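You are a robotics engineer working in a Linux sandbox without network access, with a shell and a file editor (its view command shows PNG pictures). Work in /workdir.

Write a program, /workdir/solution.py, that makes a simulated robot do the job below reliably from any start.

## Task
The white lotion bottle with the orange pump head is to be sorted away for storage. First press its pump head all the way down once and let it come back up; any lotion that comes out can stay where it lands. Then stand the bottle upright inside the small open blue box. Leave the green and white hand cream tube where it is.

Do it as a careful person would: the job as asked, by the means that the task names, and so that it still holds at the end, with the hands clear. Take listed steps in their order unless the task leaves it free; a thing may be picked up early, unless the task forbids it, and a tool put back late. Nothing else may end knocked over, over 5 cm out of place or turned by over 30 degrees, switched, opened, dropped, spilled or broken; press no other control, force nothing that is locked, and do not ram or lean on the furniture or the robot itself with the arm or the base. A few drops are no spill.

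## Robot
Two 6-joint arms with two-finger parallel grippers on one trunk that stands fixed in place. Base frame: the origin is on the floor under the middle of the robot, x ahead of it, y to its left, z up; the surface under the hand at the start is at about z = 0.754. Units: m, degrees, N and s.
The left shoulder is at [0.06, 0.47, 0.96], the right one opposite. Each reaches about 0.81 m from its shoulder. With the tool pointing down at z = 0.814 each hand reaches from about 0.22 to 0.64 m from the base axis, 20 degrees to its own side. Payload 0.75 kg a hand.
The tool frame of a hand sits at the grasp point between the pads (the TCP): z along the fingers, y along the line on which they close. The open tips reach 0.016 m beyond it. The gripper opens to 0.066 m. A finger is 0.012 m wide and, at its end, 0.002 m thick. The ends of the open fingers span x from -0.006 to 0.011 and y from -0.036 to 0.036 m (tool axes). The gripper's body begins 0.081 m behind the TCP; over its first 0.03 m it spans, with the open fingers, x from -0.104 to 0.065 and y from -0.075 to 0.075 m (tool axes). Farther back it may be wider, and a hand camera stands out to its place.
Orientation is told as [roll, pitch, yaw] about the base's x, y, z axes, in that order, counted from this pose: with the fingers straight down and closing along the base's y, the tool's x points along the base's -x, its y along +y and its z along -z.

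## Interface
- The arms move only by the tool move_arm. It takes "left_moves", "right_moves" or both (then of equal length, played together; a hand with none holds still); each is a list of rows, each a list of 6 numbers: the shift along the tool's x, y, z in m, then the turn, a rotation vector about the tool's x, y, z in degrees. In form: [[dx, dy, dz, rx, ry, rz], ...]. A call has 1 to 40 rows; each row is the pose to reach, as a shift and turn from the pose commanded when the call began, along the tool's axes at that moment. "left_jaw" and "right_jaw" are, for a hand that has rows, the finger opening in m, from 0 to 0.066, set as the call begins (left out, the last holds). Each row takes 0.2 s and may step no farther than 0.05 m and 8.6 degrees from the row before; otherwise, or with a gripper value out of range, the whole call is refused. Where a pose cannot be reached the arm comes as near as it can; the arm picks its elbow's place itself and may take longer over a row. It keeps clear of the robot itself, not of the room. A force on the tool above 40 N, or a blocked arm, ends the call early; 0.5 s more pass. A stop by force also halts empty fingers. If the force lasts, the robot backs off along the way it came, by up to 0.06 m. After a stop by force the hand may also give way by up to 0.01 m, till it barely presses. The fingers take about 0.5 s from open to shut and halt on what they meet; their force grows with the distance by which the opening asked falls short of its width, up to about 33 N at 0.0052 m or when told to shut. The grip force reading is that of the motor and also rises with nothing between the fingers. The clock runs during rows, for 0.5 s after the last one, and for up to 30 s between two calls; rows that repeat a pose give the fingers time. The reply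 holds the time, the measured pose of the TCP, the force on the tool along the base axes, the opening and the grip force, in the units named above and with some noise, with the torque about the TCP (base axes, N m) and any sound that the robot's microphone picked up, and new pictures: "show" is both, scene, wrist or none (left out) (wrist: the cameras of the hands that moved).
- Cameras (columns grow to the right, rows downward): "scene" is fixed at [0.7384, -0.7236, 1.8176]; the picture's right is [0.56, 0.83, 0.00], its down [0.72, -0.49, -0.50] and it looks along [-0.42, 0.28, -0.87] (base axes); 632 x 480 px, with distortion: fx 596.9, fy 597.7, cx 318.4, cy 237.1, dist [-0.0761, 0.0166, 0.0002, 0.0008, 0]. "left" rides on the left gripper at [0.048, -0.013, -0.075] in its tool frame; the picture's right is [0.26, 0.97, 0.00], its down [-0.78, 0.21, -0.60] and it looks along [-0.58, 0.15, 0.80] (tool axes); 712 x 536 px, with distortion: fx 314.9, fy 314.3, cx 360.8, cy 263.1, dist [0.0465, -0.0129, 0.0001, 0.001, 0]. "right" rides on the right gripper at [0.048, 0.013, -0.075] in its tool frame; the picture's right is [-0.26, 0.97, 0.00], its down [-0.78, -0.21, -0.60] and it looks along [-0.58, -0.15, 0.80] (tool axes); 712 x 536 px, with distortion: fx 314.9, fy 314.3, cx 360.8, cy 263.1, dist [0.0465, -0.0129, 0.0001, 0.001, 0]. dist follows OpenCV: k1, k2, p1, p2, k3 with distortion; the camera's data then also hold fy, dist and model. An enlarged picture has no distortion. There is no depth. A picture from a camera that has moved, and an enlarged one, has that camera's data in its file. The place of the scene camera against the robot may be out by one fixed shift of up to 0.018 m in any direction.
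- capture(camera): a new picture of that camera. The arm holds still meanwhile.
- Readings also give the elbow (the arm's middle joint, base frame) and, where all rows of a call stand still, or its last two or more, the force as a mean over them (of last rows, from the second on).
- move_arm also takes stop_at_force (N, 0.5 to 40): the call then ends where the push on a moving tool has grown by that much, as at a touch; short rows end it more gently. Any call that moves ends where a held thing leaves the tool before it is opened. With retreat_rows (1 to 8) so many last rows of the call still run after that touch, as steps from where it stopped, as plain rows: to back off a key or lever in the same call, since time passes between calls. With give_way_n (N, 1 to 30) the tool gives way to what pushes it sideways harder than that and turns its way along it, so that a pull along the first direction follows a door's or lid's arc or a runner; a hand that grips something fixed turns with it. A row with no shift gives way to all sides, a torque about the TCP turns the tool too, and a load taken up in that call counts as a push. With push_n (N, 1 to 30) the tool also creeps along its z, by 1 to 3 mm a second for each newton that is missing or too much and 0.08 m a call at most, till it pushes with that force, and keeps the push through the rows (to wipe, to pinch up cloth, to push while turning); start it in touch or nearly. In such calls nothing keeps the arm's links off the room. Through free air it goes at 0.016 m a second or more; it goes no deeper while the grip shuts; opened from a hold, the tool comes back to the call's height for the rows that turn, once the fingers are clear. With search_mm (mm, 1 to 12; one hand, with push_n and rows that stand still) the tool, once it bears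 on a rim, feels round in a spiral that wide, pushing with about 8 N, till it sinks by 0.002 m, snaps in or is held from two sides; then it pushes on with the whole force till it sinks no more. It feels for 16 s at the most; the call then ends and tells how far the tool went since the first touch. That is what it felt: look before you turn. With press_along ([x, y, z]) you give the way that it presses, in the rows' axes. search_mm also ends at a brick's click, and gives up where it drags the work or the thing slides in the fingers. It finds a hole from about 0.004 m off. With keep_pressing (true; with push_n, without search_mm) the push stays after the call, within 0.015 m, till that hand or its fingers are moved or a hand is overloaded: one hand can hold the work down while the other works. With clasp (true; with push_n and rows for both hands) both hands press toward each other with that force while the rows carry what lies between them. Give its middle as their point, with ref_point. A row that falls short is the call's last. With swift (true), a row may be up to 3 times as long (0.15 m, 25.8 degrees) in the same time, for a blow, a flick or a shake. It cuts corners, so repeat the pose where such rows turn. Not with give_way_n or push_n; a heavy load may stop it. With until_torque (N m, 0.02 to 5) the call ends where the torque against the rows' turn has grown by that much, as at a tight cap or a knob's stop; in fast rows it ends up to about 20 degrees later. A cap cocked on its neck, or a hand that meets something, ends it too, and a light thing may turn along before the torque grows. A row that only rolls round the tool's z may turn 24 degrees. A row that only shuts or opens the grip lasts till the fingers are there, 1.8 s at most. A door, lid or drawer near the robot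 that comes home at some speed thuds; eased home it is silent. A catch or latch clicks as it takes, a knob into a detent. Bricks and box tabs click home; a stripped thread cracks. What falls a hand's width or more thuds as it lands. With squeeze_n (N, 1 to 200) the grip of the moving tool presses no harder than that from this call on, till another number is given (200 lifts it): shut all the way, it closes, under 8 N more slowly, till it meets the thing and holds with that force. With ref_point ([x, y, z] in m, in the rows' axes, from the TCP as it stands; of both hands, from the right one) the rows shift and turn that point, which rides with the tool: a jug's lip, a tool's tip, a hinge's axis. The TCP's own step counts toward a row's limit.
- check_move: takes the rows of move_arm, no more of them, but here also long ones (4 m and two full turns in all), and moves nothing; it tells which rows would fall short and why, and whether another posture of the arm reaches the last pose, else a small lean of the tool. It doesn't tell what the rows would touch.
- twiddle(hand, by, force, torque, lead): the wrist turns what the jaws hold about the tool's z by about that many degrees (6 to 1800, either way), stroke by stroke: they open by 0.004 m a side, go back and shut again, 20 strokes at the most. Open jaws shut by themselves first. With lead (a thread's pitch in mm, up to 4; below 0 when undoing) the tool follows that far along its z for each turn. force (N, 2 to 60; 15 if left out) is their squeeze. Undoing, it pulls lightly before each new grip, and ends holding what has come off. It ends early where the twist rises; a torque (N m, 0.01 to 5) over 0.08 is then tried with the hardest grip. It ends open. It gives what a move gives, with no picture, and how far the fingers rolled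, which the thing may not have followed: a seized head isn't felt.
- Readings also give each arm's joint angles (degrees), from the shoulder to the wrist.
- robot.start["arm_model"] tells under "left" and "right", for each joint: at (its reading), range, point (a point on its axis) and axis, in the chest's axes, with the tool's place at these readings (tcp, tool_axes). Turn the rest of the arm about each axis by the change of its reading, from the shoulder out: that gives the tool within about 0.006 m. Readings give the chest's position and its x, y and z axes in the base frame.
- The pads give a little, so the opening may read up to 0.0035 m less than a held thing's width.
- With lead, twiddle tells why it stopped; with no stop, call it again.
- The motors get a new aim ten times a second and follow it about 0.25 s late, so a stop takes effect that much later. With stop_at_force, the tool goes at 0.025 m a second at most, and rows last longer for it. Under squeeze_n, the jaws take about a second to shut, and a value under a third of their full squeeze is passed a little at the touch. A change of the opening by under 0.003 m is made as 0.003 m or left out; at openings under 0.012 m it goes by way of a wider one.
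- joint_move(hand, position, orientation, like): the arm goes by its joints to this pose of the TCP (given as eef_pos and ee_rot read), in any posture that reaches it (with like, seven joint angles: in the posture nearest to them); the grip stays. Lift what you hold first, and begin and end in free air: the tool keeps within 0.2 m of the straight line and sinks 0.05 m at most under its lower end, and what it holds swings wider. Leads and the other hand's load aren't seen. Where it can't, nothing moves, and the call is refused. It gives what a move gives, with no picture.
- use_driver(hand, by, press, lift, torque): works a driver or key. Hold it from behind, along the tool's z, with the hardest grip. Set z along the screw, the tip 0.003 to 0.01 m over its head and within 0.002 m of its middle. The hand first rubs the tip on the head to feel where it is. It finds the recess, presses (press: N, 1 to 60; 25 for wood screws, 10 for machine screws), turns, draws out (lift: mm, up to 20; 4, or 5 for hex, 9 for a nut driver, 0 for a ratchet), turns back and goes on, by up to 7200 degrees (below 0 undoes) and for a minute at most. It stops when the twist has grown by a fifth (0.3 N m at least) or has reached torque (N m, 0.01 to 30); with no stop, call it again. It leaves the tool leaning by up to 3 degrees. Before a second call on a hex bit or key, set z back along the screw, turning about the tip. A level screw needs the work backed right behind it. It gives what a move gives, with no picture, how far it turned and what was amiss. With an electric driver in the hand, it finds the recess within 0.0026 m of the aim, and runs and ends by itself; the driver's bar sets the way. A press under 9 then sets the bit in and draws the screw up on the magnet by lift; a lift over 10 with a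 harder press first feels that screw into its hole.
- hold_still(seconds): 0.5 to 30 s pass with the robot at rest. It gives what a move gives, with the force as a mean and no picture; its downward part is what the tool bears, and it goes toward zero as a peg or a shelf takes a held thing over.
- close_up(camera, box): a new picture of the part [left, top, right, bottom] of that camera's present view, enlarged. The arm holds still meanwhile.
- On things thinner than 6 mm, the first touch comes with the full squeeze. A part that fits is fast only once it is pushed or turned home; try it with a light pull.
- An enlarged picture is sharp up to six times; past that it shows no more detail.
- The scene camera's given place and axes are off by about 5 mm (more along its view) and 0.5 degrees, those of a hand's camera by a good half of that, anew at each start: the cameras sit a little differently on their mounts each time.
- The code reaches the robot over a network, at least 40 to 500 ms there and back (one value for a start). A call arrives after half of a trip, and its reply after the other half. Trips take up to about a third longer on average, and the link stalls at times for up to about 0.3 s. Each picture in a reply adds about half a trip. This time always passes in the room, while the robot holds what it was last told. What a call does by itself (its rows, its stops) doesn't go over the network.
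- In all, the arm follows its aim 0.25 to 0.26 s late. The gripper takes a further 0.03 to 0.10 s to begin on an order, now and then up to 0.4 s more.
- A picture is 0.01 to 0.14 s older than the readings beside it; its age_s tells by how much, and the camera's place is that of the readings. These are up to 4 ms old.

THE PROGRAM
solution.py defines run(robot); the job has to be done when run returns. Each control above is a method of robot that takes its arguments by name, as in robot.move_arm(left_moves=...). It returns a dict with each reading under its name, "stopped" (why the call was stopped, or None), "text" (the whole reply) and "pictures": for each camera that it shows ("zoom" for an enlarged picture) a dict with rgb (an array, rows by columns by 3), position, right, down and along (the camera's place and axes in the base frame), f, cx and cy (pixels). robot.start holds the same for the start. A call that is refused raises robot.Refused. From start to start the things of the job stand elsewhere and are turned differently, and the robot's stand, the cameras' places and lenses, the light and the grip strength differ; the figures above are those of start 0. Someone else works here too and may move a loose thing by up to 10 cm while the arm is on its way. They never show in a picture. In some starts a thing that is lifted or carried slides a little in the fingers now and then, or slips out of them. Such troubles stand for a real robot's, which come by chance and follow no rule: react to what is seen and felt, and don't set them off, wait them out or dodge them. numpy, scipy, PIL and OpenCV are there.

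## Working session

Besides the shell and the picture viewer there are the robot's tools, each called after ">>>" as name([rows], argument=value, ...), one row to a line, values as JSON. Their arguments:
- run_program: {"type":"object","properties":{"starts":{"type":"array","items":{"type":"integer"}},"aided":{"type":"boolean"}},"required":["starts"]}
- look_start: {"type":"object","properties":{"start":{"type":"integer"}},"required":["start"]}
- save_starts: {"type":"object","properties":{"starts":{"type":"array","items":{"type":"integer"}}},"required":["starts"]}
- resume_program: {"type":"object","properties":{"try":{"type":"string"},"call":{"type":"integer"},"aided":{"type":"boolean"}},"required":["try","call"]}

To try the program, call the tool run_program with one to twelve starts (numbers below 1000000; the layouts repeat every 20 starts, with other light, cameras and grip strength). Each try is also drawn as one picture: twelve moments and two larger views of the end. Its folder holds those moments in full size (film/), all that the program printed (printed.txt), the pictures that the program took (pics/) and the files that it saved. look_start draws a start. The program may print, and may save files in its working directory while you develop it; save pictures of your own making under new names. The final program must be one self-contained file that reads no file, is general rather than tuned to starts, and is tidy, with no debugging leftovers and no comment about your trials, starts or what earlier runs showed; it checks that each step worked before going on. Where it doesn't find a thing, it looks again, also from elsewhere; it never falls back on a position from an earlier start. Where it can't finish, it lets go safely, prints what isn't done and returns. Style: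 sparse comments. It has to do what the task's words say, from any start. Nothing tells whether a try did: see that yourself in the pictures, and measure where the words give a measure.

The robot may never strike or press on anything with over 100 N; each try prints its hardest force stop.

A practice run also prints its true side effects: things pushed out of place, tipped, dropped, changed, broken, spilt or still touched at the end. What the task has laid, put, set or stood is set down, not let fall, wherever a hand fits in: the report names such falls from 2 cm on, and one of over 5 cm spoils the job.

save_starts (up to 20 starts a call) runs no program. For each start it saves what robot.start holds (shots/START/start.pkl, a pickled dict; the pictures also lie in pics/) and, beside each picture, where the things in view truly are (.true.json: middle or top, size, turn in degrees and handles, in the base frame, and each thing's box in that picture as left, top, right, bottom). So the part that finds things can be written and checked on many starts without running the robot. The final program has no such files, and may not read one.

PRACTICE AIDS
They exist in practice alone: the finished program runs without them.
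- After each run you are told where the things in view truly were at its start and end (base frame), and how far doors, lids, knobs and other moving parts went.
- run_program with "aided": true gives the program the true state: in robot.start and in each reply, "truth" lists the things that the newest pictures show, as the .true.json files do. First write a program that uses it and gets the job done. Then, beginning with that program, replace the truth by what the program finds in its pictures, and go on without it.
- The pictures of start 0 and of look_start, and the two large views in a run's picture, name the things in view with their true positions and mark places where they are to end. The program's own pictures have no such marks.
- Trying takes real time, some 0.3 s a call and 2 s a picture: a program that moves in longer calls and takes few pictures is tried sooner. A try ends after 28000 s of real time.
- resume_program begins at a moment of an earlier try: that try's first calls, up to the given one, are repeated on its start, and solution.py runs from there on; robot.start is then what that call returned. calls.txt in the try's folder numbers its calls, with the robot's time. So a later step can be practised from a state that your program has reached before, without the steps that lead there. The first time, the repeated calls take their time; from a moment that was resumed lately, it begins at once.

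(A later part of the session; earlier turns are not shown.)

View /workdir/v/a.png

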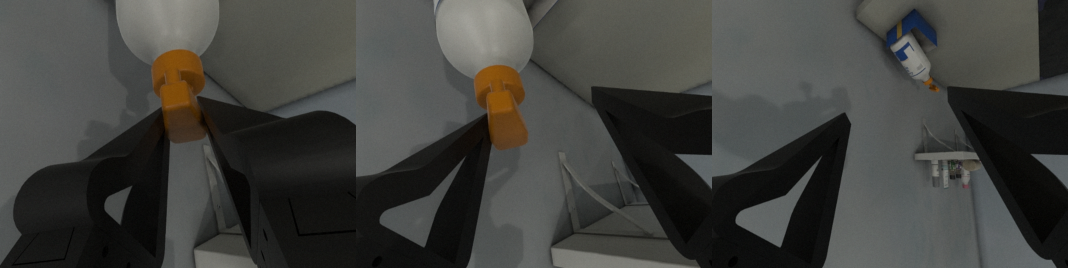

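```bash
cd /workdir && sed -n 646,650p runs/028_start119/calls.txt && cat > solution.py <<'EOF'
import numpy as np
from scipy.spatial.transform import Rotation as R
np.set_printoptions(precision=1, suppress=True)
def run(robot):
    S = {'r': robot.hold_still(seconds=0.5)}
    def go(tag, rows, **k):
        r = S['r'] = robot.move_arm(right_moves=[list(map(float, x)) for x in rows], **k)
        T = {t['name'][-5:]: t for t in r['truth'] if 'body lotion' in t['name']}
        print(tag, np.array(r['right_eef_pos']) * 1000, np.array(r['right_ee_rot']), r['right_grip_width'], (r['stopped'] or '')[:30],
              *([np.array(T['ottle']['centre']) * 1000, 'lean %.1f sunk %.1f' % (np.degrees(np.arccos(min(1, -T[' pump']['axis'][2] / np.linalg.norm(T[' pump']['axis'])))), T[' pump']['now'] * 1000)] if len(T) == 2 else []))
    def up(d):
        return np.r_[np.array([0, 0, d]) @ R.from_euler('xyz', S['r']['right_ee_rot'], degrees=True).as_matrix() @ np.diag([-1, 1, -1]), 0, 0, 0]
    go('still', [up(0)])
    for k in range(2): go('up', [up(0.005), up(0.01), up(0.01)])
    for k in range(3):
        go('pitch', [[0, 0, 0, 0, a, 0] for a in (7, 14, 14, 7, 0, -7, -14, -14, -7, 0, 0)], ref_point=[0.004, 0, 0.015])
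        go('up', [up(0.005), up(0.005)])
    for k in range(3):
        go('roll', [[0, 0, 0, 0, 0, a] for a in (7, 14, 14, 7, 0, -7, -14, -14, -7, 0, 0)], ref_point=[0.004, -0.033, 0.015])
EOF
```

```text
646 840.6 s move_arm
647 842.2 s move_arm
648 842.6 s capture
649 844.7 s move_arm
650 846.5 s move_arm
```

>>> resume_program(try="runs/028_start119", call=649, aided=true)

```text
start 119: the program ran to its end; ended at 863 s after 13 calls; force stops 1, the hardest at 44 N; side effects: lotion pump is still touched; picture: runs/029_start119/film.png
truly, at the start (base frame, m): body lotion pump bottle pump middle [0.389, -0.761, 0.957], slid to -0.0 (shut 0.0, open 0.013); body lotion pump bottle middle [0.392, -0.77, 0.847], turned -71.0 degrees; card box top [0.28, -1.045, 0.762], turned 56.0 degrees
truly, at the end (base frame, m): body lotion pump bottle pump middle [0.253, -1.043, 0.967], slid to -0.0 (shut 0.0, open 0.013); body lotion pump bottle middle [0.247, -1.059, 0.858], turned -91.0 degrees; card box top [0.265, -1.057, 0.762], turned 58.0 degrees; gift box middle [0.265, -1.057, 0.784], turned 58.0 degrees; binder clip middle [0.441, -1.152, 1.156], turned -49.0 degrees; glue stick middle [0.374, -1.204, 1.197], turned 141.0 degrees; muscle gel tube middle [0.437, -1.254, 1.204], turned 141.0 degrees; bandage roll middle [0.543, -1.233, 1.171]
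truly, parts that move: body lotion pump bottle pump slides from 0 (shut) to 13 (open) mm: -0 at the start, -0 to 13 on the way, -0 at the end
still [  269.9 -1048.4   956.9] [  4.6 -32.2 -72.8] 0.066  [  253. -1057.   852.] lean 2.1 sunk -0.0
up [  270.4 -1048.3   962.2] [  4.7 -31.9 -72.9] 0.066  [  250. -1057.   856.] lean 3.6 sunk -0.0
up [  270.4 -1048.2   968.6] [  4.7 -31.5 -72.8] 0.066  [  250. -1057.   863.] lean 3.6 sunk -0.0
pitch [  271.7 -1053.1   957.2] [  4.  -23.1 -72. ] 0.066 stopped in row 6 (right hand): [  250. -1060.   852.] lean 3.3 sunk -0.0
up [  271.5 -1052.2   958. ] [  3.9 -22.2 -72. ] 0.066  [  249. -1059.   852.] lean 2.9 sunk -0.0
pitch [  273.2 -1055.2   958.7] [  3.9 -14.2 -71.3] 0.066  [  249. -1061.   852.] lean 3.3 sunk -0.0
up [  272.9 -1054.7   958.7] [  4.  -13.9 -71.3] 0.066  [  249. -1061.   852.] lean 3.7 sunk -0.0
pitch [  272.9 -1054.7   958.7] [  4.  -13.9 -71.3] 0.066  [  249. -1061.   852.] lean 3.7 sunk -0.0
up [  272.  -1052.2   963.1] [  4.  -13.7 -71.3] 0.066  [  248. -1059.   857.] lean 4.1 sunk -0.0
roll [  272.1 -1053.    958.8] [  4.2 -13.4 -72.1] 0.066  [  248. -1059.   852.] lean 4.1 sunk -0.0
roll [  272.  -1052.7   965.3] [  5.  -13.6 -75.7] 0.066  [  247. -1059.   858.] lean 4.5 sunk -0.0
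roll [  271.9 -1053.5   965. ] [  5.9 -13.3 -79.3] 0.066  [  247. -1059.   858.] lean 4.5 sunk -0.0
```

```bash
cd /workdir && head -13 solution.py > dev/xhead.py && cat dev/xhead.py > solution.py && cat >> solution.py <<'EOF'
    Z = [up(0)] * 4
    go('half', Z, right_jaw=0.03); go('open', Z, right_jaw=0.066)
    go('shut', Z, right_jaw=0.0); go('open', Z, right_jaw=0.066)
    go('shut', Z, right_jaw=0.0); go('ajar', Z, right_jaw=0.024); go('ajar', Z, right_jaw=0.03); go('open', Z, right_jaw=0.066)
    for k in range(4): go('down', [up(-0.005), up(-0.01), up(-0.01)])
    go('up', [up(0.02), up(0.04), up(0.06), up(0.06)])
EOF
tail -8 solution.py | head -3
```

```text
        return np.r_[np.array([0, 0, d]) @ R.from_euler('xyz', S['r']['right_ee_rot'], degrees=True).as_matrix() @ np.diag([-1, 1, -1]), 0, 0, 0]
    go('still', [up(0)])
    Z = [up(0)] * 4
```

>>> resume_program(try="runs/028_start119", call=649, aided=true)

```text
start 119: the program ran to its end; ended at 871 s after 15 calls; force stops 0; side effects: lotion pump is still touched; picture: runs/030_start119/film.png
truly, at the start (base frame, m): body lotion pump bottle pump middle [0.389, -0.761, 0.957], slid to -0.0 (shut 0.0, open 0.013); body lotion pump bottle middle [0.392, -0.77, 0.847], turned -71.0 degrees; card box top [0.28, -1.045, 0.762], turned 56.0 degrees
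truly, at the end (base frame, m): body lotion pump bottle pump middle [0.255, -1.048, 0.98], slid to -0.0 (shut 0.0, open 0.013); body lotion pump bottle middle [0.25, -1.059, 0.87], turned -78.0 degrees; card box top [0.268, -1.054, 0.762], turned 58.0 degrees; gift box middle [0.268, -1.054, 0.784], turned 58.0 degrees; binder clip middle [0.441, -1.152, 1.156], turned -49.0 degrees; glue stick middle [0.374, -1.204, 1.197], turned 141.0 degrees; muscle gel tube middle [0.437, -1.254, 1.204], turned 141.0 degrees; bandage roll middle [0.543, -1.233, 1.171]; oil dropper bottle middle [0.492, -1.298, 1.188], turned 149.0 degrees; oil dropper bottle middle [0.546, -1.341, 1.188], turned 141.0 degrees
truly, parts that move: body lotion pump bottle pump slides from 0 (shut) to 13 (open) mm: -0 at the start, -0 to -0 on the way, -0 at the end
still [  269.9 -1048.4   956.9] [  4.6 -32.2 -72.8] 0.066  [  253. -1057.   852.] lean 2.1 sunk -0.0
half [  270.  -1049.3   957.4] [  4.3 -32.5 -72.5] 0.0302  [  261. -1054.   853.] lean 7.0 sunk -0.0
open [  270.1 -1049.2   957.5] [  4.5 -32.5 -72.7] 0.066  [  251. -1058.   852.] lean 3.1 sunk -0.0
shut [  270.1 -1049.8   958.8] [  4.4 -32.6 -72.7] 0.0216  [  260. -1055.   854.] lean 9.3 sunk -0.0
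open [  270.1 -1050.    958.9] [  4.4 -32.7 -72.7] 0.0658  [  251. -1059.   852.] lean 2.9 sunk -0.0
shut [  270.4 -1050.    959. ] [  4.4 -32.7 -72.5] 0.0216  [  261. -1056.   854.] lean 9.1 sunk -0.0
ajar [  270.3 -1050.3   959.2] [  4.4 -32.8 -72.5] 0.0237  [  260. -1056.   854.] lean 9.1 sunk -0.0
ajar [  270.3 -1050.6   958.9] [  4.4 -32.9 -72.5] 0.0296  [  259. -1056.   854.] lean 8.0 sunk -0.0
open [  270.3 -1050.1   958.6] [  4.4 -32.7 -72.5] 0.0658  [  252. -1059.   852.] lean 3.1 sunk -0.0
down [  270.6 -1051.8   957.5] [  4.4 -33.6 -72.6] 0.0658  [  252. -1060.   852.] lean 2.9 sunk -0.0
down [  270.7 -1052.1   952.7] [  4.4 -34.1 -72.7] 0.0658  [  252. -1060.   852.] lean 2.9 sunk -0.0
down [  271.3 -1054.3   950.7] [  4.1 -35.1 -72.3] 0.0658  [  252. -1061.   852.] lean 2.9 sunk -0.0
down [  270.5 -1057.3   949.7] [  3.7 -36.4 -71.9] 0.066  [  252. -1063.   852.] lean 3.1 sunk -0.0
up [  270.9 -1051.4   975.4] [  4.7 -32.3 -72.8] 0.0658  [  250. -1059.   870.] lean 3.5 sunk -0.0
```

```bash
cd /workdir && sh dev/build.sh final && wc -l solution.py && cat dev/build.sh && cat dev/p3_job.py
```

```text
1234 dev/final.py
1234 solution.py
cd /workdir
cat dev/p1_vision.py dev/p2_arm.py dev/p3_job.py > dev/final.py
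if [ "$1" = final ]; then cp dev/final.py solution.py; else cat dev/final.py dev/wrap.py $1 > solution.py; fi
python3 -c "import ast;ast.parse(open('solution.py').read())"; wc -l dev/final.py


def recentred(view, guess, reach):
    """The guess, shifted across the view onto the largest orange patch within reach of it."""
    middle = guess.at(0.185)
    for _, pixel in orange_patches(view):
        shift = (pixel - view.project(middle)) @ view.axes[:2] / view.scale(middle)
        if np.linalg.norm(shift) < reach:
            return replace(guess, collar=guess.collar + shift)
    return guess


def good(found, least):
    return found is not None and found.quality >= least


def better(*fits):
    return max(fits, key=lambda found: -1 if found is None else found.quality)


class Job:
    def __init__(self, robot):
        self.robot = robot
        self.scene = Camera(robot, "scene")
        self.hands = [Hand(robot, "left"), Hand(robot, "right")]
        self.table_z = ROUGH_TABLE_Z
        self.bottle = self.box = None
        self.tubes = []
        self.holder = self.grip = self.origin = None
        self.pressed = self.stored = False

    def other(self, hand):
        return self.hands[hand is self.hands[0]]

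    # Looking

    def search_views(self, leads):
        """The scene camera's view, then the hands' views of the doubtful places found and of more and more others."""
        yield self.scene, self.scene.look()
        for inward in (45, 0, -25):
            places = [(min(self.hands, key=lambda hand: flat(lead - hand.shoulder)), lead)
                      for lead in leads if lead[0] > 0.05][:1]
            leads.clear()
            for hand in self.hands:
                heading = np.radians(-inward * np.sign(hand.shoulder[1]))
                spot = hand.shoulder + 0.55 * np.array([np.cos(heading), np.sin(heading), 0])
                places.append((hand, np.r_[spot[:2], self.table_z + 0.1]))
            for hand, place in places:
                self.stand_by(hand, place)
                yield self.scene, self.scene.look()
                yield hand, hand.look()

    def find_bottle(self):
        leads = [self.bottle.collar] if self.bottle else []
        for camera, view in self.search_views(leads):
            for _, pixel in orange_patches(view)[:3]:
                middle = view.on_level(pixel, self.table_z + 0.185)
                if flat(middle) > 1.3:
                    continue
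                fixed = camera is self.scene
                seen = fit_pump(camera.zoom(middle, 0.07), Bottle(middle - 0.02 * UP, np.eye(3)),
                                [0.04, 0.04, 0.012 if fixed else 0.03], 1 if fixed else 5, any_yaw=True)
                if good(seen, 0.5):
                    self.bottle = replace(seen, axes=turn_between(seen.axes[:, 2], UP) @ seen.axes)
                    if not fixed:
                        self.adopt(camera, seen)
                    return
                leads.append(middle)
        raise GiveUp("no upright bottle is to be seen")

    def find_box(self):
        leads = [self.box.centre] if self.box else []
        for camera, view in self.search_views(leads):
            blue = view.coloured((208, 232), 0.42, 0.06)
            for _, pixel in blobs(blue & ~view.cover([self.bottle.place(BODY)], 3), 10)[:4]:
                guess = view.on_level(pixel, self.table_z + 0.03) - 0.03 * UP
                rough = fit_box(view, guess, 0.09, self.bottle) if flat(guess) < 1.3 else None
                if good(rough, 0.12):
                    box = fit_box(camera.zoom(rough.centre + 0.03 * UP, 0.11), rough.centre, 0.03, self.bottle)
                    if good(box, 0.3):
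                        self.box = box
                        return
                    leads.append(rough.centre)
        raise GiveUp("the blue box is not to be seen")

    def note_tube(self, view):
        tube = find_tube(view, self.table_z)
        if tube is not None:
            self.tubes = self.tubes[-1:] + [tube]

    def adopt(self, hand, seen):
        """Takes over a hand's sight of the standing bottle; its seeming lean is the hand's own."""
        level = turn_between(seen.axes[:, 2], UP)
        hand.correct(level)
        self.bottle = Bottle(hand.position + level @ (seen.collar - hand.position), level @ seen.axes, seen.sunk)

    def inspect(self, hand, first=False):
        view = hand.look()
        seen = None if first else fit_pump(view, self.bottle, 0.01, 1.5)
        if not good(seen, 0.6):
            seen = better(seen, fit_pump(view, recentred(view, self.bottle, 0.12), 0.03, 4, any_yaw=True))
        if not good(seen, 0.4) or seen.lean > 14:
            raise Setback("the bottle doesn't stand where it was seen")
        before = self.bottle
        self.adopt(hand, seen)
        if np.linalg.norm(self.bottle.collar - before.collar) > (0.05 if first else 0.018) \
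                or self.bottle.axes[:, 0] @ before.axes[:, 0] < np.cos(np.radians(20)):
            raise Setback("the bottle has moved")

    def sight_box(self, camera):
        """The box as a far camera sees it against the bottle, whose place the arms know, and the doubt in that."""
        middle = self.bottle.at(0.185)
        fixed = camera is self.scene
        reach = 0.065 if fixed else 0.035 + 0.13 * np.linalg.norm(middle - camera.place()[0])
        view = camera.zoom(middle, reach + 0.01)
        pump = fit_pump(view, recentred(view, self.bottle, reach), 0.01, 1 if fixed else 4)
        if good(pump, 0.3):
            camera.align(pump, self.bottle)
        elif not fixed:
            return None
        view = camera.zoom(self.box.centre + 0.04 * UP, 0.17)
        doubt = 0.008 if fixed else 0.02
        if self.holder and flat(self.bottle.at(0) - self.box.centre) < 0.045:
            body = fit_body(view, self.bottle)
            if good(body, 0.36):
                self.align_on_foot(camera, view, body, good(pump, 0.5))
                doubt = 0.002
        box = fit_box(view, np.r_[self.box.centre[:2], self.table_z], 0.14, self.bottle)
        return (box, doubt, box.centre - view.position) if good(box, 0.2) else None

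    def align_on_foot(self, camera, view, body, pump_seen):
        """Puts a view in line with the held bottle's foot; the fixed camera also tells the bottle's true lean."""
        pixel, collar, foot = view.project(body.at(0)), self.bottle.collar, self.bottle.at(0)
        if camera is not self.scene:
            camera.correct(self.bottle.axes @ body.axes.T)
            view.axes = camera.place()[1]
        elif pump_seen:
            self.holder.correct(turn_between(unit(foot - collar), unit(view.on_level(pixel, foot[2]) - collar)))
            self.bottle = self.held()
        view.position = self.bottle.at(0) - view.ray(pixel) * np.linalg.norm(foot - view.position)

    def locate_box(self, cameras):
        """Joins the cameras' sights of the box; where their lines cross also corrects its level."""
        sights = sorted(filter(None, map(self.sight_box, cameras)), key=lambda sight: sight[1] / sight[0].quality ** 2)
        if not sights:
            return False
        best = sights[0][0]
        rows, values = [[0, 0, 1 / 0.007]], [0]
        for box, doubt, line in sights:
            if flat(box.centre - best.centre) < 0.035:
                rows += list(np.c_[np.eye(2), -line[:2] / line[2]] / doubt)
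                values += list(box.centre[:2] / doubt)
        centre = np.linalg.lstsq(np.array(rows), values, rcond=None)[0] + self.table_z * UP
        self.box, self.table_z = replace(best, centre=centre), centre[2]
        return True

    # Moving

    def withdraw(self, hand):
        """Backs a low hand out along its fingers, then up past the pump."""
        for direction, most in ((-hand.axes[:, 2], 0.09), (UP, 0.2)):
            lack = self.table_z + HEAD_TOP + 0.035 - hand.point(FINGER_TIP)[2]
            if lack > 0.005:
                hand.move(hand.position + direction * min(most, lack / max(direction[2], 0.1)), pace=0.015)

    def stand_by(self, hand, watch):
        """Parks a hand high and near its shoulder, with its camera on a point."""
        self.withdraw(hand)
        distance = flat(watch - hand.shoulder)
        out = np.clip(distance - 0.3, 0.22, 0.3)
        position = hand.shoulder + out * unit((watch - hand.shoulder) * [1, 1, 0])
        position[2] = self.table_z + 0.36
        slant = np.degrees(np.arctan2(distance - out + 0.07, position[2] + 0.05 - watch[2]))
        hand.move(position, tool_axes(hand.heading(watch), np.clip(slant - 26, 0, 45)), pace=0.04, jaw=JAW_OPEN)

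    def close_in(self, hand, axes, aim, within, first=False):
        """Brings the hand to aim(bottle) under its own camera."""
        for attempt in range(4):
            hand.settle(aim(self.bottle), axes, within, pace=0.035 if first else 0.015)
            self.inspect(hand, first and attempt == 0)
            if np.linalg.norm(aim(self.bottle) - hand.position) < 1.5 * within:
                return
        if np.linalg.norm(aim(self.bottle) - hand.position) > 3 * within:
            raise Setback("the hand doesn't come to rest at the bottle")

    # Pressing

    def press_pump(self):
        hand, axes = plan_press(self.hands, self.bottle)
        self.stand_by(self.other(hand), self.bottle.at(0.1))

        def over(height, back=0.0):
            return lambda bottle: bottle.at(HEAD_TOP + height, 0.002) - axes @ (FINGER_TIP + [0, 0, back])

        self.close_in(hand, axes, over(0.025, 0.04), 0.01, first=True)
        self.close_in(hand, axes, over(0.018), 0.003)
        self.table_z = self.bottle.at(0)[2]
        hand.set_jaw(0)
        touch = over(0)(self.bottle)
        try:
            self.push_home(hand, axes, touch)
            self.pressed = True
        finally:
            self.ease_off(hand, axes, touch)
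        self.close_in(hand, axes, over(0.025, 0.02), 0.01, first=True)
        self.await_rise(hand)

    def head_travel(self, hand, depth):
        """How far the head is seen to be down, with the fingers at a depth below where they first touch it."""
        if depth < -0.006:
            return depth
        guess = replace(self.bottle, sunk=float(np.clip(depth, 0, STROKE)))
        seen = fit_pump(hand.look(), guess, 0.005, 2, pressed=True)
        if not good(seen, 0.25) or flat(seen.collar - guess.collar) > 0.012 or depth > STROKE + 0.012:
            raise Setback("the pump isn't under the fingers")
        return seen.sunk

    def push_home(self, hand, axes, touch):
        """Pushes in small steps till the head is seen to be down and a clearly harder push takes it no further."""
        sunk, mark, blocked = 0.0, -np.inf, 0.0
        for _ in range(60):
            step = 0.003 if np.linalg.norm(hand.force) > 26 else 0.005
            try:
                hand.step_down(step, touch, axes)
                sunk = self.head_travel(hand, touch[2] - hand.position[2])
            except Setback:
                if sunk < STROKE - 0.002:
                    raise
                return
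            mark, blocked = (sunk, 0.0) if sunk > mark + 0.0004 else (mark, blocked + step)
            hard = hand.force[2] > 30 or np.linalg.norm(hand.force) > 35
            enough = (0.0055 if hard else 0.019) + (0 if sunk > STROKE - 0.0012 else 0.02)
            if sunk > max(STROKE - 0.003, mark - 0.0005) and blocked > enough:
                return
        raise Setback("the pump doesn't go all the way down")

    @staticmethod
    def ease_off(hand, axes, touch):
        for _ in range(12):
            if hand.position[2] > touch[2] + 0.008:
                break
            hand.step_down(-0.015, touch, axes)
        hand.set_jaw(JAW_OPEN)

    def await_rise(self, hand):
        for _ in range(6):
            seen = fit_pump(hand.look(), self.bottle, 0.005, 2, pressed=True)
            if not good(seen, 0.5) or seen.sunk < STROKE / 3:
                return
            self.robot.hold_still(seconds=1)
        raise GiveUp("the pump head doesn't come back up")

    # Carrying

    def take(self, plan):
        hand, axes = plan.hand, tool_axes(plan.headings[0], plan.tilt)

        def behind(back, height=0.0):
            return lambda bottle: bottle.collar + height * UP - axes @ (PAD_MIDDLE + [0, 0, back])

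        back = min(0.08 / -axes[2, 2], 0.13)
        self.close_in(hand, axes, behind(back, 0.085 + back * axes[2, 2]), 0.006, first=True)
        self.close_in(hand, axes, behind(0.06), 0.004)
        self.close_in(hand, axes, behind(0.02), 0.003)
        self.close_in(hand, axes, behind(0), 0.002)
        self.origin = self.bottle.at(0)
        self.table_z = self.origin[2]
        self.holder = hand
        self.hold(self.bottle)
        hand.set_jaw(0)
        if not self.check_grip():
            self.release()
            raise Setback("the collar isn't well in the grip")

    def hold(self, bottle):
        hand = self.holder
        self.bottle = bottle
        self.grip = Bottle((bottle.collar - hand.position) @ hand.axes, hand.axes.T @ bottle.axes)

    def held(self):
        return Bottle(self.holder.point(self.grip.collar), self.holder.axes @ self.grip.axes)

    def on_collar(self):
        return abs(self.holder.width - 2 * COLLAR_RADIUS) < 0.004

    def check_grip(self):
        """Looks how the bottle sits in the fingers; tells whether they have a firm hold of its collar."""
        hand = self.holder
        if hand.width < JAW_EMPTY:
            raise Setback("the bottle slipped out of the fingers")
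        view, guess = hand.look(), self.held()
        seen = fit_pump(view, guess, 0.006, 1.5)
        if not good(seen, 0.5):
            slid = [replace(guess, collar=hand.point(PAD_MIDDLE) - drop * UP) for drop in (0.012, 0.03)]
            seen = better(seen, *[fit_pump(view, bottle, 0.01, 4, any_yaw=not self.on_collar()) for bottle in slid])
            if not good(seen, 0.25):
                seen = guess if self.on_collar() else slid[1]
        self.hold(seen)
        return self.on_collar() and np.linalg.norm(self.grip.collar - PAD_MIDDLE) < 0.0065

    def pose_for(self, foot, heading=None):
        """The tool's pose that holds the bottle upright with its foot at a place."""
        axes = turn_between(self.held().axes[:, 2], UP) @ self.holder.axes
        if heading is not None:
            axes = turn(np.radians(heading + 90 - bearing(axes[:, 1])) * UP) @ axes
        return foot - axes @ self.grip.at(0), axes

    def bring(self, spot, height, heading=None, within=0.006, firmly=True):
        """Carries the bottle's foot to a height over a spot; beside the box, a poor hold ends the carry."""
        hand, foot = self.holder, np.r_[spot[:2], self.table_z + height]
        for _ in range(5 + int(flat(foot - self.bottle.at(0)) / STRIDE)):
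            position, axes = self.pose_for(foot, heading)
            shift = position - hand.position
            share = min(1.0, STRIDE / (flat(shift) + 1e-9)) if shift[2] < 0.012 or flat(shift) < 0.025 else 0.0
            step = shift * [share, share, 1]
            if height > BOX_HEIGHT and flat(step) > 0.02 and hand.outstretched(position, axes):
                # Stay short: far out, the loaded arm can push but hardly pull back.
                step += 0.18 * flat(step) * unit((hand.shoulder - position) * [1, 1, 0])
            hand.move(hand.position + step, turn(share * rotvec(axes @ hand.axes.T)) @ hand.axes, pace=0.016)
            if not self.check_grip() and firmly and self.box.gap(self.bottle.at(0)) > 0.012:
                raise Setback("the bottle has slid in the fingers")
            if np.linalg.norm(self.bottle.at(0) - foot) < within and self.bottle.lean < 500 * within:
                return
        if np.linalg.norm(self.bottle.at(0) - foot) > within + 0.008:
            raise Setback("the arm doesn't get the bottle there")

    def carry(self, plan, final):
        """Carries the bottle low over the table, to the path's end or till the box is near."""
        hand = plan.hand
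        hand.move(hand.position + (LOAD_SAG + LOW_HEIGHT / 2) * UP, pace=0.012)
        if not self.check_grip():
            raise Setback("the bottle has slid in the fingers")
        self.bring(self.origin, LOW_HEIGHT, within=0.009)
        plan = replace(plan, path=plan.path + np.linspace(self.origin - plan.path[0], 0, len(plan.path)))
        length = np.linalg.norm(np.diff(plan.path, axis=0), axis=1).sum()
        shares = np.linspace(0, 1, 40)
        last = max([share for share in shares if self.box.gap(plan.at(share)[0]) > BOX_ROOM], default=0)
        for share in np.linspace(0, last, int(np.ceil(last * length / STRIDE)) + 1)[1:]:
            foot, heading = plan.at(share)
            if self.locate_box([self.scene]) and self.box.gap(foot) < BOX_ROOM - 0.012:
                break
            try:
                self.bring(foot, LOW_HEIGHT, heading, within=0.014)
            except Overreach:
                self.bring(foot, SKIM_HEIGHT, heading, within=0.014)
        if final:
            self.enter_box(plan.headings[-1])
        elif not self.lower(self.bottle.at(0), 0):
            raise Setback("the bottle came down on something")

    def enter_box(self, heading):
        hand = self.holder
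        for _ in range(14):
            if not self.locate_box([self.scene, self.other(hand)]):
                raise Setback("the box isn't where it was")
            spot, foot = self.box.centre, self.bottle.at(0)
            if self.box.gap(foot) > 0 and hand.strain(*self.pose_for(spot + CARRY_HEIGHT * UP, heading)) == np.inf:
                raise Setback("the box is out of reach with this grip")
            try:
                centred = flat(spot - foot) < 0.009 and self.bottle.lean < 5
                if (centred or self.below_rim()) and self.lower(spot, BOX_FLOOR):
                    return
                if self.bottle.at(0)[2] < self.table_z + CARRY_HEIGHT - 0.008:
                    self.bring(self.bottle.collar, CARRY_HEIGHT + 0.003, within=0.008)
                self.bring(spot, CARRY_HEIGHT, heading)
            except Overreach:
                self.check_grip()
        raise Setback("the bottle doesn't go into the box")

    def lower(self, spot, height):
        """Lowers the bottle over a spot till something bears it; tells whether that was at the expected height."""
        hand, foot = self.holder, np.r_[spot[:2], self.table_z + height]
        free, blocked = 2.0, 0.0
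        for _ in range(30):
            position, axes = self.pose_for(foot)
            left, width = hand.position[2] - position[2], hand.width
            step = float(np.clip(left, 0.005, 0.016))
            if left < 0.003 and not self.on_collar():
                # Bearing down on the head would work the pump.
                if self.held().lean < 3:
                    break
                hand.step_down(0, position, axes)
                self.check_grip()
            elif hand.step_down(step, position, axes) > 0.3 * step:
                free, blocked = float(np.clip(hand.force[2], 0, free + 2)), 0.0
            else:
                blocked += step
                if hand.force[2] > free + 4 or blocked > 0.045:
                    break
            if abs(hand.width - width) > 0.002:
                self.check_grip()
        self.check_grip()
        return self.bottle.at(0)[2] < foot[2] + 0.016

    def release(self):
        """Lets go and backs off; fingers that have lost the bottle open only once they are clear of it."""
        hand, self.bottle = self.holder, self.held()
        position, axes, empty = hand.position, hand.axes, hand.width < JAW_EMPTY
        if not empty:
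            hand.move(position + 0.01 * UP, rest=3, jaw=JAW_OPEN)
        self.holder = None
        hand.settle(position - 0.02 * axes[:, 2], axes, 0.006, pace=0.01)
        self.withdraw(hand)
        if empty:
            hand.set_jaw(JAW_OPEN)

    def put_back(self):
        """Stands the held bottle on the table, clear of the box if it can, and lets go."""
        with suppress(Setback):
            self.check_grip()
            foot = self.bottle.at(0)
            if self.box.gap(foot) < 0.008 and flat(foot - self.origin) > 0.02 and not self.below_rim():
                spot = next((p for p in np.linspace(foot, self.origin) if self.box.gap(p) > BOX_ROOM), self.origin)
                self.bring(foot, CARRY_HEIGHT, within=0.01, firmly=False)
                self.bring(spot, CARRY_HEIGHT, within=0.014, firmly=False)
        with suppress(Setback):
            self.check_grip()
            self.lower(self.bottle.at(0), 0)
        self.release()

    def in_box(self):
        return flat(self.bottle.at(0) - self.box.centre) < BOX_HALF

    def below_rim(self):
        foot = self.bottle.at(0)
        return flat(foot - self.box.centre) < 0.025 and foot[2] < self.table_z + BOX_HEIGHT - 0.02

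    def store_bottle(self):
        if not self.locate_box([self.scene]):
            self.find_box()
        if not self.in_box():
            self.note_tube(self.scene.look())
            plan, final = plan_leg(self.hands, self.bottle, self.box, self.tubes)
            self.stand_by(self.other(plan.hand), plan.path[-1] + 0.12 * UP)
            self.take(plan)
            self.carry(plan, final)
            self.release()
            self.inspect(plan.hand, first=True)
            self.stand_by(plan.hand, self.bottle.collar)
            if not self.locate_box([self.scene, self.other(plan.hand)]):
                raise Setback("the box isn't where it was")
        self.stored = self.in_box()

    def let_go(self):
        if self.holder:
            self.put_back()
        for hand in self.hands:
            self.withdraw(hand)

    def work(self):
        for _ in range(16):
            try:
                self.let_go()
                self.find_bottle()
                if self.box is None:
                    self.find_box()
                if not self.pressed:
                    self.press_pump()
                self.store_bottle()
                if self.stored:
                    return
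            except Setback as setback:
                print("Trying again:", setback)


def run(robot):
    job = Job(robot)
    for step in (job.work, job.let_go):
        try:
            step()
        except (GiveUp, Setback, robot.Refused) as trouble:
            print("Stopping:", trouble)
    if not job.pressed:
        print("Not done: the pump hasn't been pressed all the way down.")
    if not job.stored:
        print("Not done: the bottle doesn't stand in the blue box.")
```

```bash
cd /workdir && cat dev/p2_arm.py && cat dev/xhead.py
```

```text
UPPER_ARM, FOREARM, WRIST_TO_TCP = 0.306, 0.300, 0.200
# Easy distances from shoulder to wrist; beyond them the joints' friction reads as a large force.
FREE_SPAN, PUSHING_SPAN, PULLING_SPAN = 0.54, 0.525, 0.495
TRUNK_FRONT, TRUNK_SIDE = 0.22, 0.62
FINGER_TIP = np.array([0.006, 0.0, 0.015])
PAD_MIDDLE = np.array([-0.0015, 0.0, 0.005])
CARRY_HEIGHT = BOX_HEIGHT + 0.016
LOW_HEIGHT = 0.02
SKIM_HEIGHT = 0.01
LOAD_SAG = 0.022
STRIDE = 0.055
BOX_ROOM = 0.03


class Setback(Exception):
    """A step didn't work; a fresh look and another attempt may help."""


class Overreach(Setback):
    """The force limit stopped an arm that was stretched far out."""


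class GiveUp(Exception):
    """The job can't be finished."""


def tool_axes(heading, tilt):
    """Fingers down, leaning by tilt degrees toward the heading and closing level."""
    return Rotation.from_euler("yz", [-tilt, heading], degrees=True).as_matrix() @ TOOL_DOWN


def picture_axes(picture):
    return np.array([picture["right"], picture["down"], picture["along"]])


class Camera:
    """The fixed scene camera; shift brings its given place in line with the arms."""

    def __init__(self, robot, name):
        self.robot, self.name = robot, name
        self.first = robot.start["pictures"][name]
        self.gains = white_balance(self.first["rgb"])
        self.shift = np.zeros(3)

    def place(self):
        return self.first["position"] + self.shift, picture_axes(self.first)

    def view(self, picture):
        return View(picture, *self.place(), self.gains)

    def look(self):
        return self.view(self.robot.capture(camera=self.name)["pictures"][self.name])

    def zoom(self, point, radius):
        position, axes = self.place()
        x, y, z = axes @ (point - position)
        rows, columns = self.first["rgb"].shape[:2]
        scale = self.first["f"] / max(z, 0.01)
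        size = np.array([columns, rows])
        half = max(radius * scale / rows, 1 / 12) * size
        if half[1] > 0.42 * rows:
            return self.look()
        middle = np.clip([self.first["cx"] + x * scale, self.first["cy"] + y * scale], half, size - half)
        box = [int(v) for v in np.r_[middle - half, middle + half]]
        return self.view(self.robot.close_up(camera=self.name, box=box)["pictures"]["zoom"])

    def align(self, seen, known):
        self.shift = self.shift + known.collar - seen.collar


class Hand(Camera):
    """An arm with its gripper and camera; twist is the turn from the tool's read axes to its true ones."""

    def __init__(self, robot, name):
        super().__init__(robot, name)
        start = robot.start
        self.shoulder = np.add(start["chest position"], start["arm_model"][name]["point"][1])
        self.twist = np.eye(3)
        self.note(start)
        self.mount = (self.first["position"] - self.position) @ self.read_axes
        self.mount_axes = picture_axes(self.first) @ self.read_axes
        self.finger_views = []
        self.learn_mount(self.first)

    def note(self, reply):
        self.position = np.array(reply[self.name + "_eef_pos"])
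        self.read_axes = Rotation.from_euler("xyz", reply[self.name + "_ee_rot"], degrees=True).as_matrix() @ TOOL_DOWN
        self.force = np.array(reply[self.name + "_ft_force"])
        self.width = reply[self.name + "_grip_width"]

    @property
    def axes(self):
        return self.read_axes @ self.twist

    def point(self, offset):
        return self.position + self.axes @ offset

    def learn_mount(self, picture):
        if self.width > JAW_OPEN - 0.001 and picture["f"] == self.first["f"] and len(self.finger_views) < 8:
            self.finger_views.append(View(picture, self.mount, self.mount_axes))
            self.shift = np.clip(mount_error(self.finger_views), -0.014, 0.014)

    def place(self):
        return self.point(self.mount + self.shift), self.mount_axes @ self.axes.T

    def view(self, picture):
        self.read_axes = Rotation.from_matrix(picture_axes(picture).T @ self.mount_axes).as_matrix()
        self.position = picture["position"] - self.read_axes @ self.mount
        self.learn_mount(picture)
        view = super().view(picture)
        roots = [[[0.028, side * (self.width / 2 + y), -0.05] for y in (0.004, 0.04)] for side in (1, -1)]
        shapes = [np.vstack(pair) @ self.axes.T + self.position for pair in zip(fingers(self.width), roots)]
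        view.clear[view.cover(shapes, 0.0004 * view.scale(self.position))] = 0
        return view

    def correct(self, rotation):
        self.twist = self.read_axes.T @ rotation @ self.axes

    def align(self, seen, known):
        eye = self.place()[0]
        rotation = Rotation.align_vectors([unit(known.collar - eye), known.axes[:, 2]],
                                          [unit(seen.collar - eye), seen.axes[:, 2]], [100, 1])[0]
        self.correct(rotation.as_matrix())
        eye = self.place()[0]
        moved = self.position + rotation.apply(seen.collar - self.position)
        moved = eye + unit(moved - eye) * np.linalg.norm(known.collar - eye)
        self.correct(turn_between(unit(moved - self.position), unit(known.collar - self.position)))

    def heading(self, point):
        return bearing(point - self.shoulder)

    def wrist(self, position, axes):
        return position - WRIST_TO_TCP * axes[:, 2] - self.shoulder

    def outstretched(self, position, axes):
        return np.linalg.norm(self.wrist(position, axes)) > PULLING_SPAN

    def strain(self, position, axes, easy_span=FREE_SPAN):
        """How awkward a pose is for this arm: about 0 where easy, infinite where it is not to be used."""
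        wrist = self.wrist(position, axes)
        span = np.linalg.norm(wrist)
        if span > UPPER_ARM + FOREARM - 0.008 or flat(wrist) < 0.13:
            return np.inf
        fold = np.arccos((span ** 2 + FOREARM ** 2 - UPPER_ARM ** 2) / (2 * span * FOREARM))
        slope = np.arctan2(wrist[2], flat(wrist)) - fold
        out, up = axes[:2, 2] @ wrist[:2] / flat(wrist), axes[2, 2]
        bend = np.degrees(np.arccos(np.clip(out * np.cos(slope) + up * np.sin(slope), -1, 1)))
        if bend < 7 or out * np.sin(slope) < up * np.cos(slope):
            return np.inf
        return (max(0, span - easy_span) / 0.03) ** 3 + (max(0, 20 - bend) / 10) ** 2 \
            + (max(0, 0.22 - flat(wrist)) / 0.05) ** 2

    def play(self, poses, jaw=None, **options):
        """Passes through poses, one to a row; tells why the call stopped early, if it did."""
        rows = [np.r_[(position - self.position) @ self.read_axes,
                      np.degrees(rotvec(self.read_axes.T @ axes @ self.twist.T))].tolist() for position, axes in poses]
        options[self.name + "_moves"] = rows
        if jaw is not None:
            options[self.name + "_jaw"] = jaw
        reply = self.robot.move_arm(**options)
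        self.note(reply)
        return reply["stopped"]

    def move(self, position, axes=None, pace=0.03, rest=1, **options):
        """Goes straight to a pose, easing in and out, at no more than pace metres a row."""
        shift = position - self.position
        swing = np.zeros(3) if axes is None else rotvec(axes @ self.axes.T)
        count = int(np.clip(np.ceil(1.5 * max(np.linalg.norm(shift) / pace, np.linalg.norm(swing) / 0.12)), 1, 38))
        shares = [t * t * (3 - 2 * t) for t in np.arange(1, count + 1) / count] + [1] * rest
        stopped = self.play([(self.position + s * shift, turn(s * swing) @ self.axes) for s in shares[:40]], **options)
        if stopped and "force" in stopped and self.outstretched(self.position, self.axes):
            raise Overreach(f"the outstretched {self.name} arm met its force limit")
        if stopped and "left the tool" not in stopped:
            raise Setback(f"the {self.name} hand was {stopped}")

    def settle(self, position, axes, within=0.003, **options):
        """Moves, then takes out what the soft joints leave over."""
        self.move(position, axes, **options)
        for _ in range(3):
            miss, swing = position - self.position, rotvec(axes @ self.axes.T)
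            if max(np.linalg.norm(miss), 0.1 * np.linalg.norm(swing)) < within:
                break
            if np.linalg.norm(miss) > 0.05:
                raise Setback(f"the {self.name} hand fell short")
            self.move(self.position + 0.8 * miss, turn(0.8 * swing) @ self.axes, pace=0.015)

    def step_down(self, depth, line, axes):
        """Aims lower by depth while steering toward the vertical through line; gives how far the hand sank."""
        height = self.position[2]
        sideways = np.clip(line - self.position, -0.004, 0.004) * [0.8, 0.8, 0]
        self.move(self.position + sideways - depth * UP, turn(0.7 * rotvec(axes @ self.axes.T)) @ self.axes, rest=2)
        return height - self.position[2]

    def set_jaw(self, width):
        self.move(self.position, rest=3, jaw=width)


@dataclass
class Carry:
    hand: Hand
    tilt: float
    headings: np.ndarray
    path: np.ndarray
    cost: float

    def at(self, share):
        """The foot's place and the tool's heading, part of the way along."""
        *foot, heading = [np.interp(share, np.linspace(0, 1, len(values)), values)
                          for values in (*self.path.T, self.headings)]
        return np.array(foot), heading


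def nozzle_room(bottle, axes):
    """The least gap between nozzle and fingers as these come in open along their axis and shut on the collar."""
    nozzle = np.array([[x, y, z - COLLAR_MID] for x, w, low in ((0.02, 0.008, 0.195), (0.029, 0.0065, 0.195),
                                                               (0.0375, 0.005, 0.188))
                       for y in (-w, w) for z in (low, HEAD_TOP)])
    x, y, z = (nozzle @ bottle.axes.T @ axes + PAD_MIDDLE).T
    back = np.arange(0, 0.07, 0.01)[:, None]
    half_gap = np.where(back > 0, JAW_OPEN / 2 - 0.003, COLLAR_RADIUS)
    from_tip = FINGER_TIP[2] - z - back
    return np.max([np.abs(x - PAD_MIDDLE[0]) - 0.006 - 0.33 * from_tip, half_gap - np.abs(y), -from_tip], 0).min()


def tube_room(foot, axes, tubes):
    """The least gap between a tube and the underside of the gripper that holds the upright bottle."""
    underside = np.array([[0.065, -0.03, -0.081], [0.065, 0.03, -0.081], [0.035, -0.075, -0.06],
                          [0.035, 0.075, -0.06], [0.065, 0, -0.12]])
    points = (underside - PAD_MIDDLE) @ axes.T + foot + COLLAR_MID * UP
    return min([np.maximum(points[:, 2] - tube[2] - TUBE_HEIGHT,
                           np.linalg.norm((points - tube)[:, :2], axis=1) - TUBE_RADIUS - 0.02).min()
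                for tube in tubes], default=1.0)


def carry_paths(start, end, tubes):
    """Ways for the bottle's foot that keep clear of the tube and the trunk, with a cost for each."""
    t = np.linspace(0, 1, 9)[:, None]
    across = unit(np.cross(UP, end - start))
    for bulge in (0, 0.05, -0.05, 0.1, -0.1, 0.16, -0.16):
        path = start + t * (end - start) + 4 * t * (1 - t) * bulge * across
        gaps = [np.linalg.norm((path - tube)[:, :2], axis=1) for tube in tubes]
        by_tube = any(gap.min() < min(BODY_RADIUS + TUBE_RADIUS + 0.03, gap[0], gap[-1]) - 0.004 for gap in gaps)
        front = min(TRUNK_FRONT + BODY_RADIUS + 0.03, start[0], end[0])
        by_trunk = np.any((path[:, 0] < front - 0.002) & (np.abs(path[:, 1]) < TRUNK_SIDE + 0.06))
        if not by_tube and not by_trunk:
            yield path, 5 * abs(bulge)


def plan_carry(hand, bottle, end, tubes, bound=np.inf):
    """The easiest way, at a cost under bound, for a hand to take the bottle by its collar and stand it at end."""
    start = bottle.at(0)
    pulls = flat(start - hand.shoulder) > flat(end - hand.shoulder)
    paths = list(carry_paths(start, end, tubes))[:2]

    def effort(foot, tilt, skew, lifts, easy_span):
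        axes = tool_axes(hand.heading(foot) + skew, tilt)
        cost = max(hand.strain(foot + (COLLAR_MID + lift) * UP - axes @ PAD_MIDDLE, axes, easy_span) for lift in lifts)
        return cost + (skew / 60) ** 2 if cost < bound and tube_room(foot, axes, tubes) > 0.02 else np.inf

    def grip_effort(tilt, skew):
        cost = effort(start, tilt, skew, (0, CARRY_HEIGHT), PULLING_SPAN)
        if cost >= bound:
            return np.inf
        room = nozzle_room(bottle, tool_axes(hand.heading(start) + skew, tilt))
        return cost + (max(0, 0.008 - room) / 0.003) ** 2 if room > 0.002 else np.inf

    best = None
    for tilt in sorted(range(0, 75, 5), key=lambda tilt: abs(tilt - 40)):
        ends = [(effort(end, tilt, skew, (0, CARRY_HEIGHT), PULLING_SPAN if pulls else PUSHING_SPAN), skew)
                for skew in range(-40, 41, 20)]
        if min(ends)[0] >= bound:
            continue
        starts = [(grip_effort(tilt, skew), skew) for skew in range(-60, 61, 10)]
        for (start_cost, first), (end_cost, last), (path, detour) in product(sorted(starts), sorted(ends), paths):
            cost = start_cost + end_cost + detour + ((first - last) / 70) ** 2 + ((tilt - 25) / 45) ** 2
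            if cost >= bound:
                continue
            skews = np.linspace(first, last, len(path))
            if all(effort(foot, tilt, skew, [LOW_HEIGHT], FREE_SPAN) < np.inf for foot, skew in zip(path, skews)):
                best, bound = Carry(hand, tilt, [hand.heading(foot) for foot in path] + skews, path, cost), cost
    return best


def easiest_carry(hands, bottle, end, tubes, bound=np.inf):
    best = None
    for hand in sorted(hands, key=lambda hand: flat(end - hand.shoulder)):
        best = plan_carry(hand, bottle, end, tubes, best.cost if best else bound) or best
    return best


def resting_spots(start, box, tubes):
    """Free spots on the strip of table between the bottle and the box, with a cost for each."""
    along = unit(box.centre - start)
    for aside, distance in product((0, 0.045, -0.045), np.arange(0.04, flat(box.centre - start), 0.02)):
        spot = start + distance * along + aside * np.cross(UP, along)
        if box.gap(spot) > BOX_ROOM and all(flat(spot - tube) > 0.11 for tube in tubes):
            yield spot, 2.5 + 20 * abs(aside)


def plan_leg(hands, bottle, box, tubes):
    """The next carry: into the box, or to a spot on the way from where a second grip gets there more easily."""
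    best = easiest_carry(hands, bottle, box.centre, tubes)
    least, final = best.cost if best else np.inf, True
    for (spot, extra), hand in product(resting_spots(bottle.at(0), box, tubes), hands):
        first = least > extra and plan_carry(hand, bottle, spot, tubes, least - extra)
        if first:
            yaw = np.radians(first.headings[-1] - first.headings[0])
            moved = Bottle(spot + COLLAR_MID * UP, turn(yaw * UP) @ bottle.axes)
            second = easiest_carry(hands, moved, box.centre, tubes, least - extra - first.cost)
            if second:
                best, least, final = first, extra + first.cost + second.cost, False
    if best is None:
        raise GiveUp("no arm can bring the bottle to the box")
    return best, final


def plan_press(hands, bottle):
    options = []
    for hand in hands:
        for tilt in range(0, 70, 5):
            axes = tool_axes(hand.heading(bottle.collar), tilt)
            position = bottle.at(HEAD_TOP + 0.02) - axes @ FINGER_TIP
            options.append((hand.strain(position, axes) + ((tilt - 30) / 35) ** 2, hand, axes))
    cost, hand, axes = min(options, key=lambda option: option[0])
    if cost == np.inf:
        raise GiveUp("no arm reaches the pump")
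    return hand, axes
import numpy as np
from scipy.spatial.transform import Rotation as R
np.set_printoptions(precision=1, suppress=True)
def run(robot):
    S = {'r': robot.hold_still(seconds=0.5)}
    def go(tag, rows, **k):
        r = S['r'] = robot.move_arm(right_moves=[list(map(float, x)) for x in rows], **k)
        T = {t['name'][-5:]: t for t in r['truth'] if 'body lotion' in t['name']}
        print(tag, np.array(r['right_eef_pos']) * 1000, np.array(r['right_ee_rot']), r['right_grip_width'], (r['stopped'] or '')[:30],
              *([np.array(T['ottle']['centre']) * 1000, 'lean %.1f sunk %.1f' % (np.degrees(np.arccos(min(1, -T[' pump']['axis'][2] / np.linalg.norm(T[' pump']['axis'])))), T[' pump']['now'] * 1000)] if len(T) == 2 else []))
    def up(d):
        return np.r_[np.array([0, 0, d]) @ R.from_euler('xyz', S['r']['right_ee_rot'], degrees=True).as_matrix() @ np.diag([-1, 1, -1]), 0, 0, 0]
    go('still', [up(0)])
```

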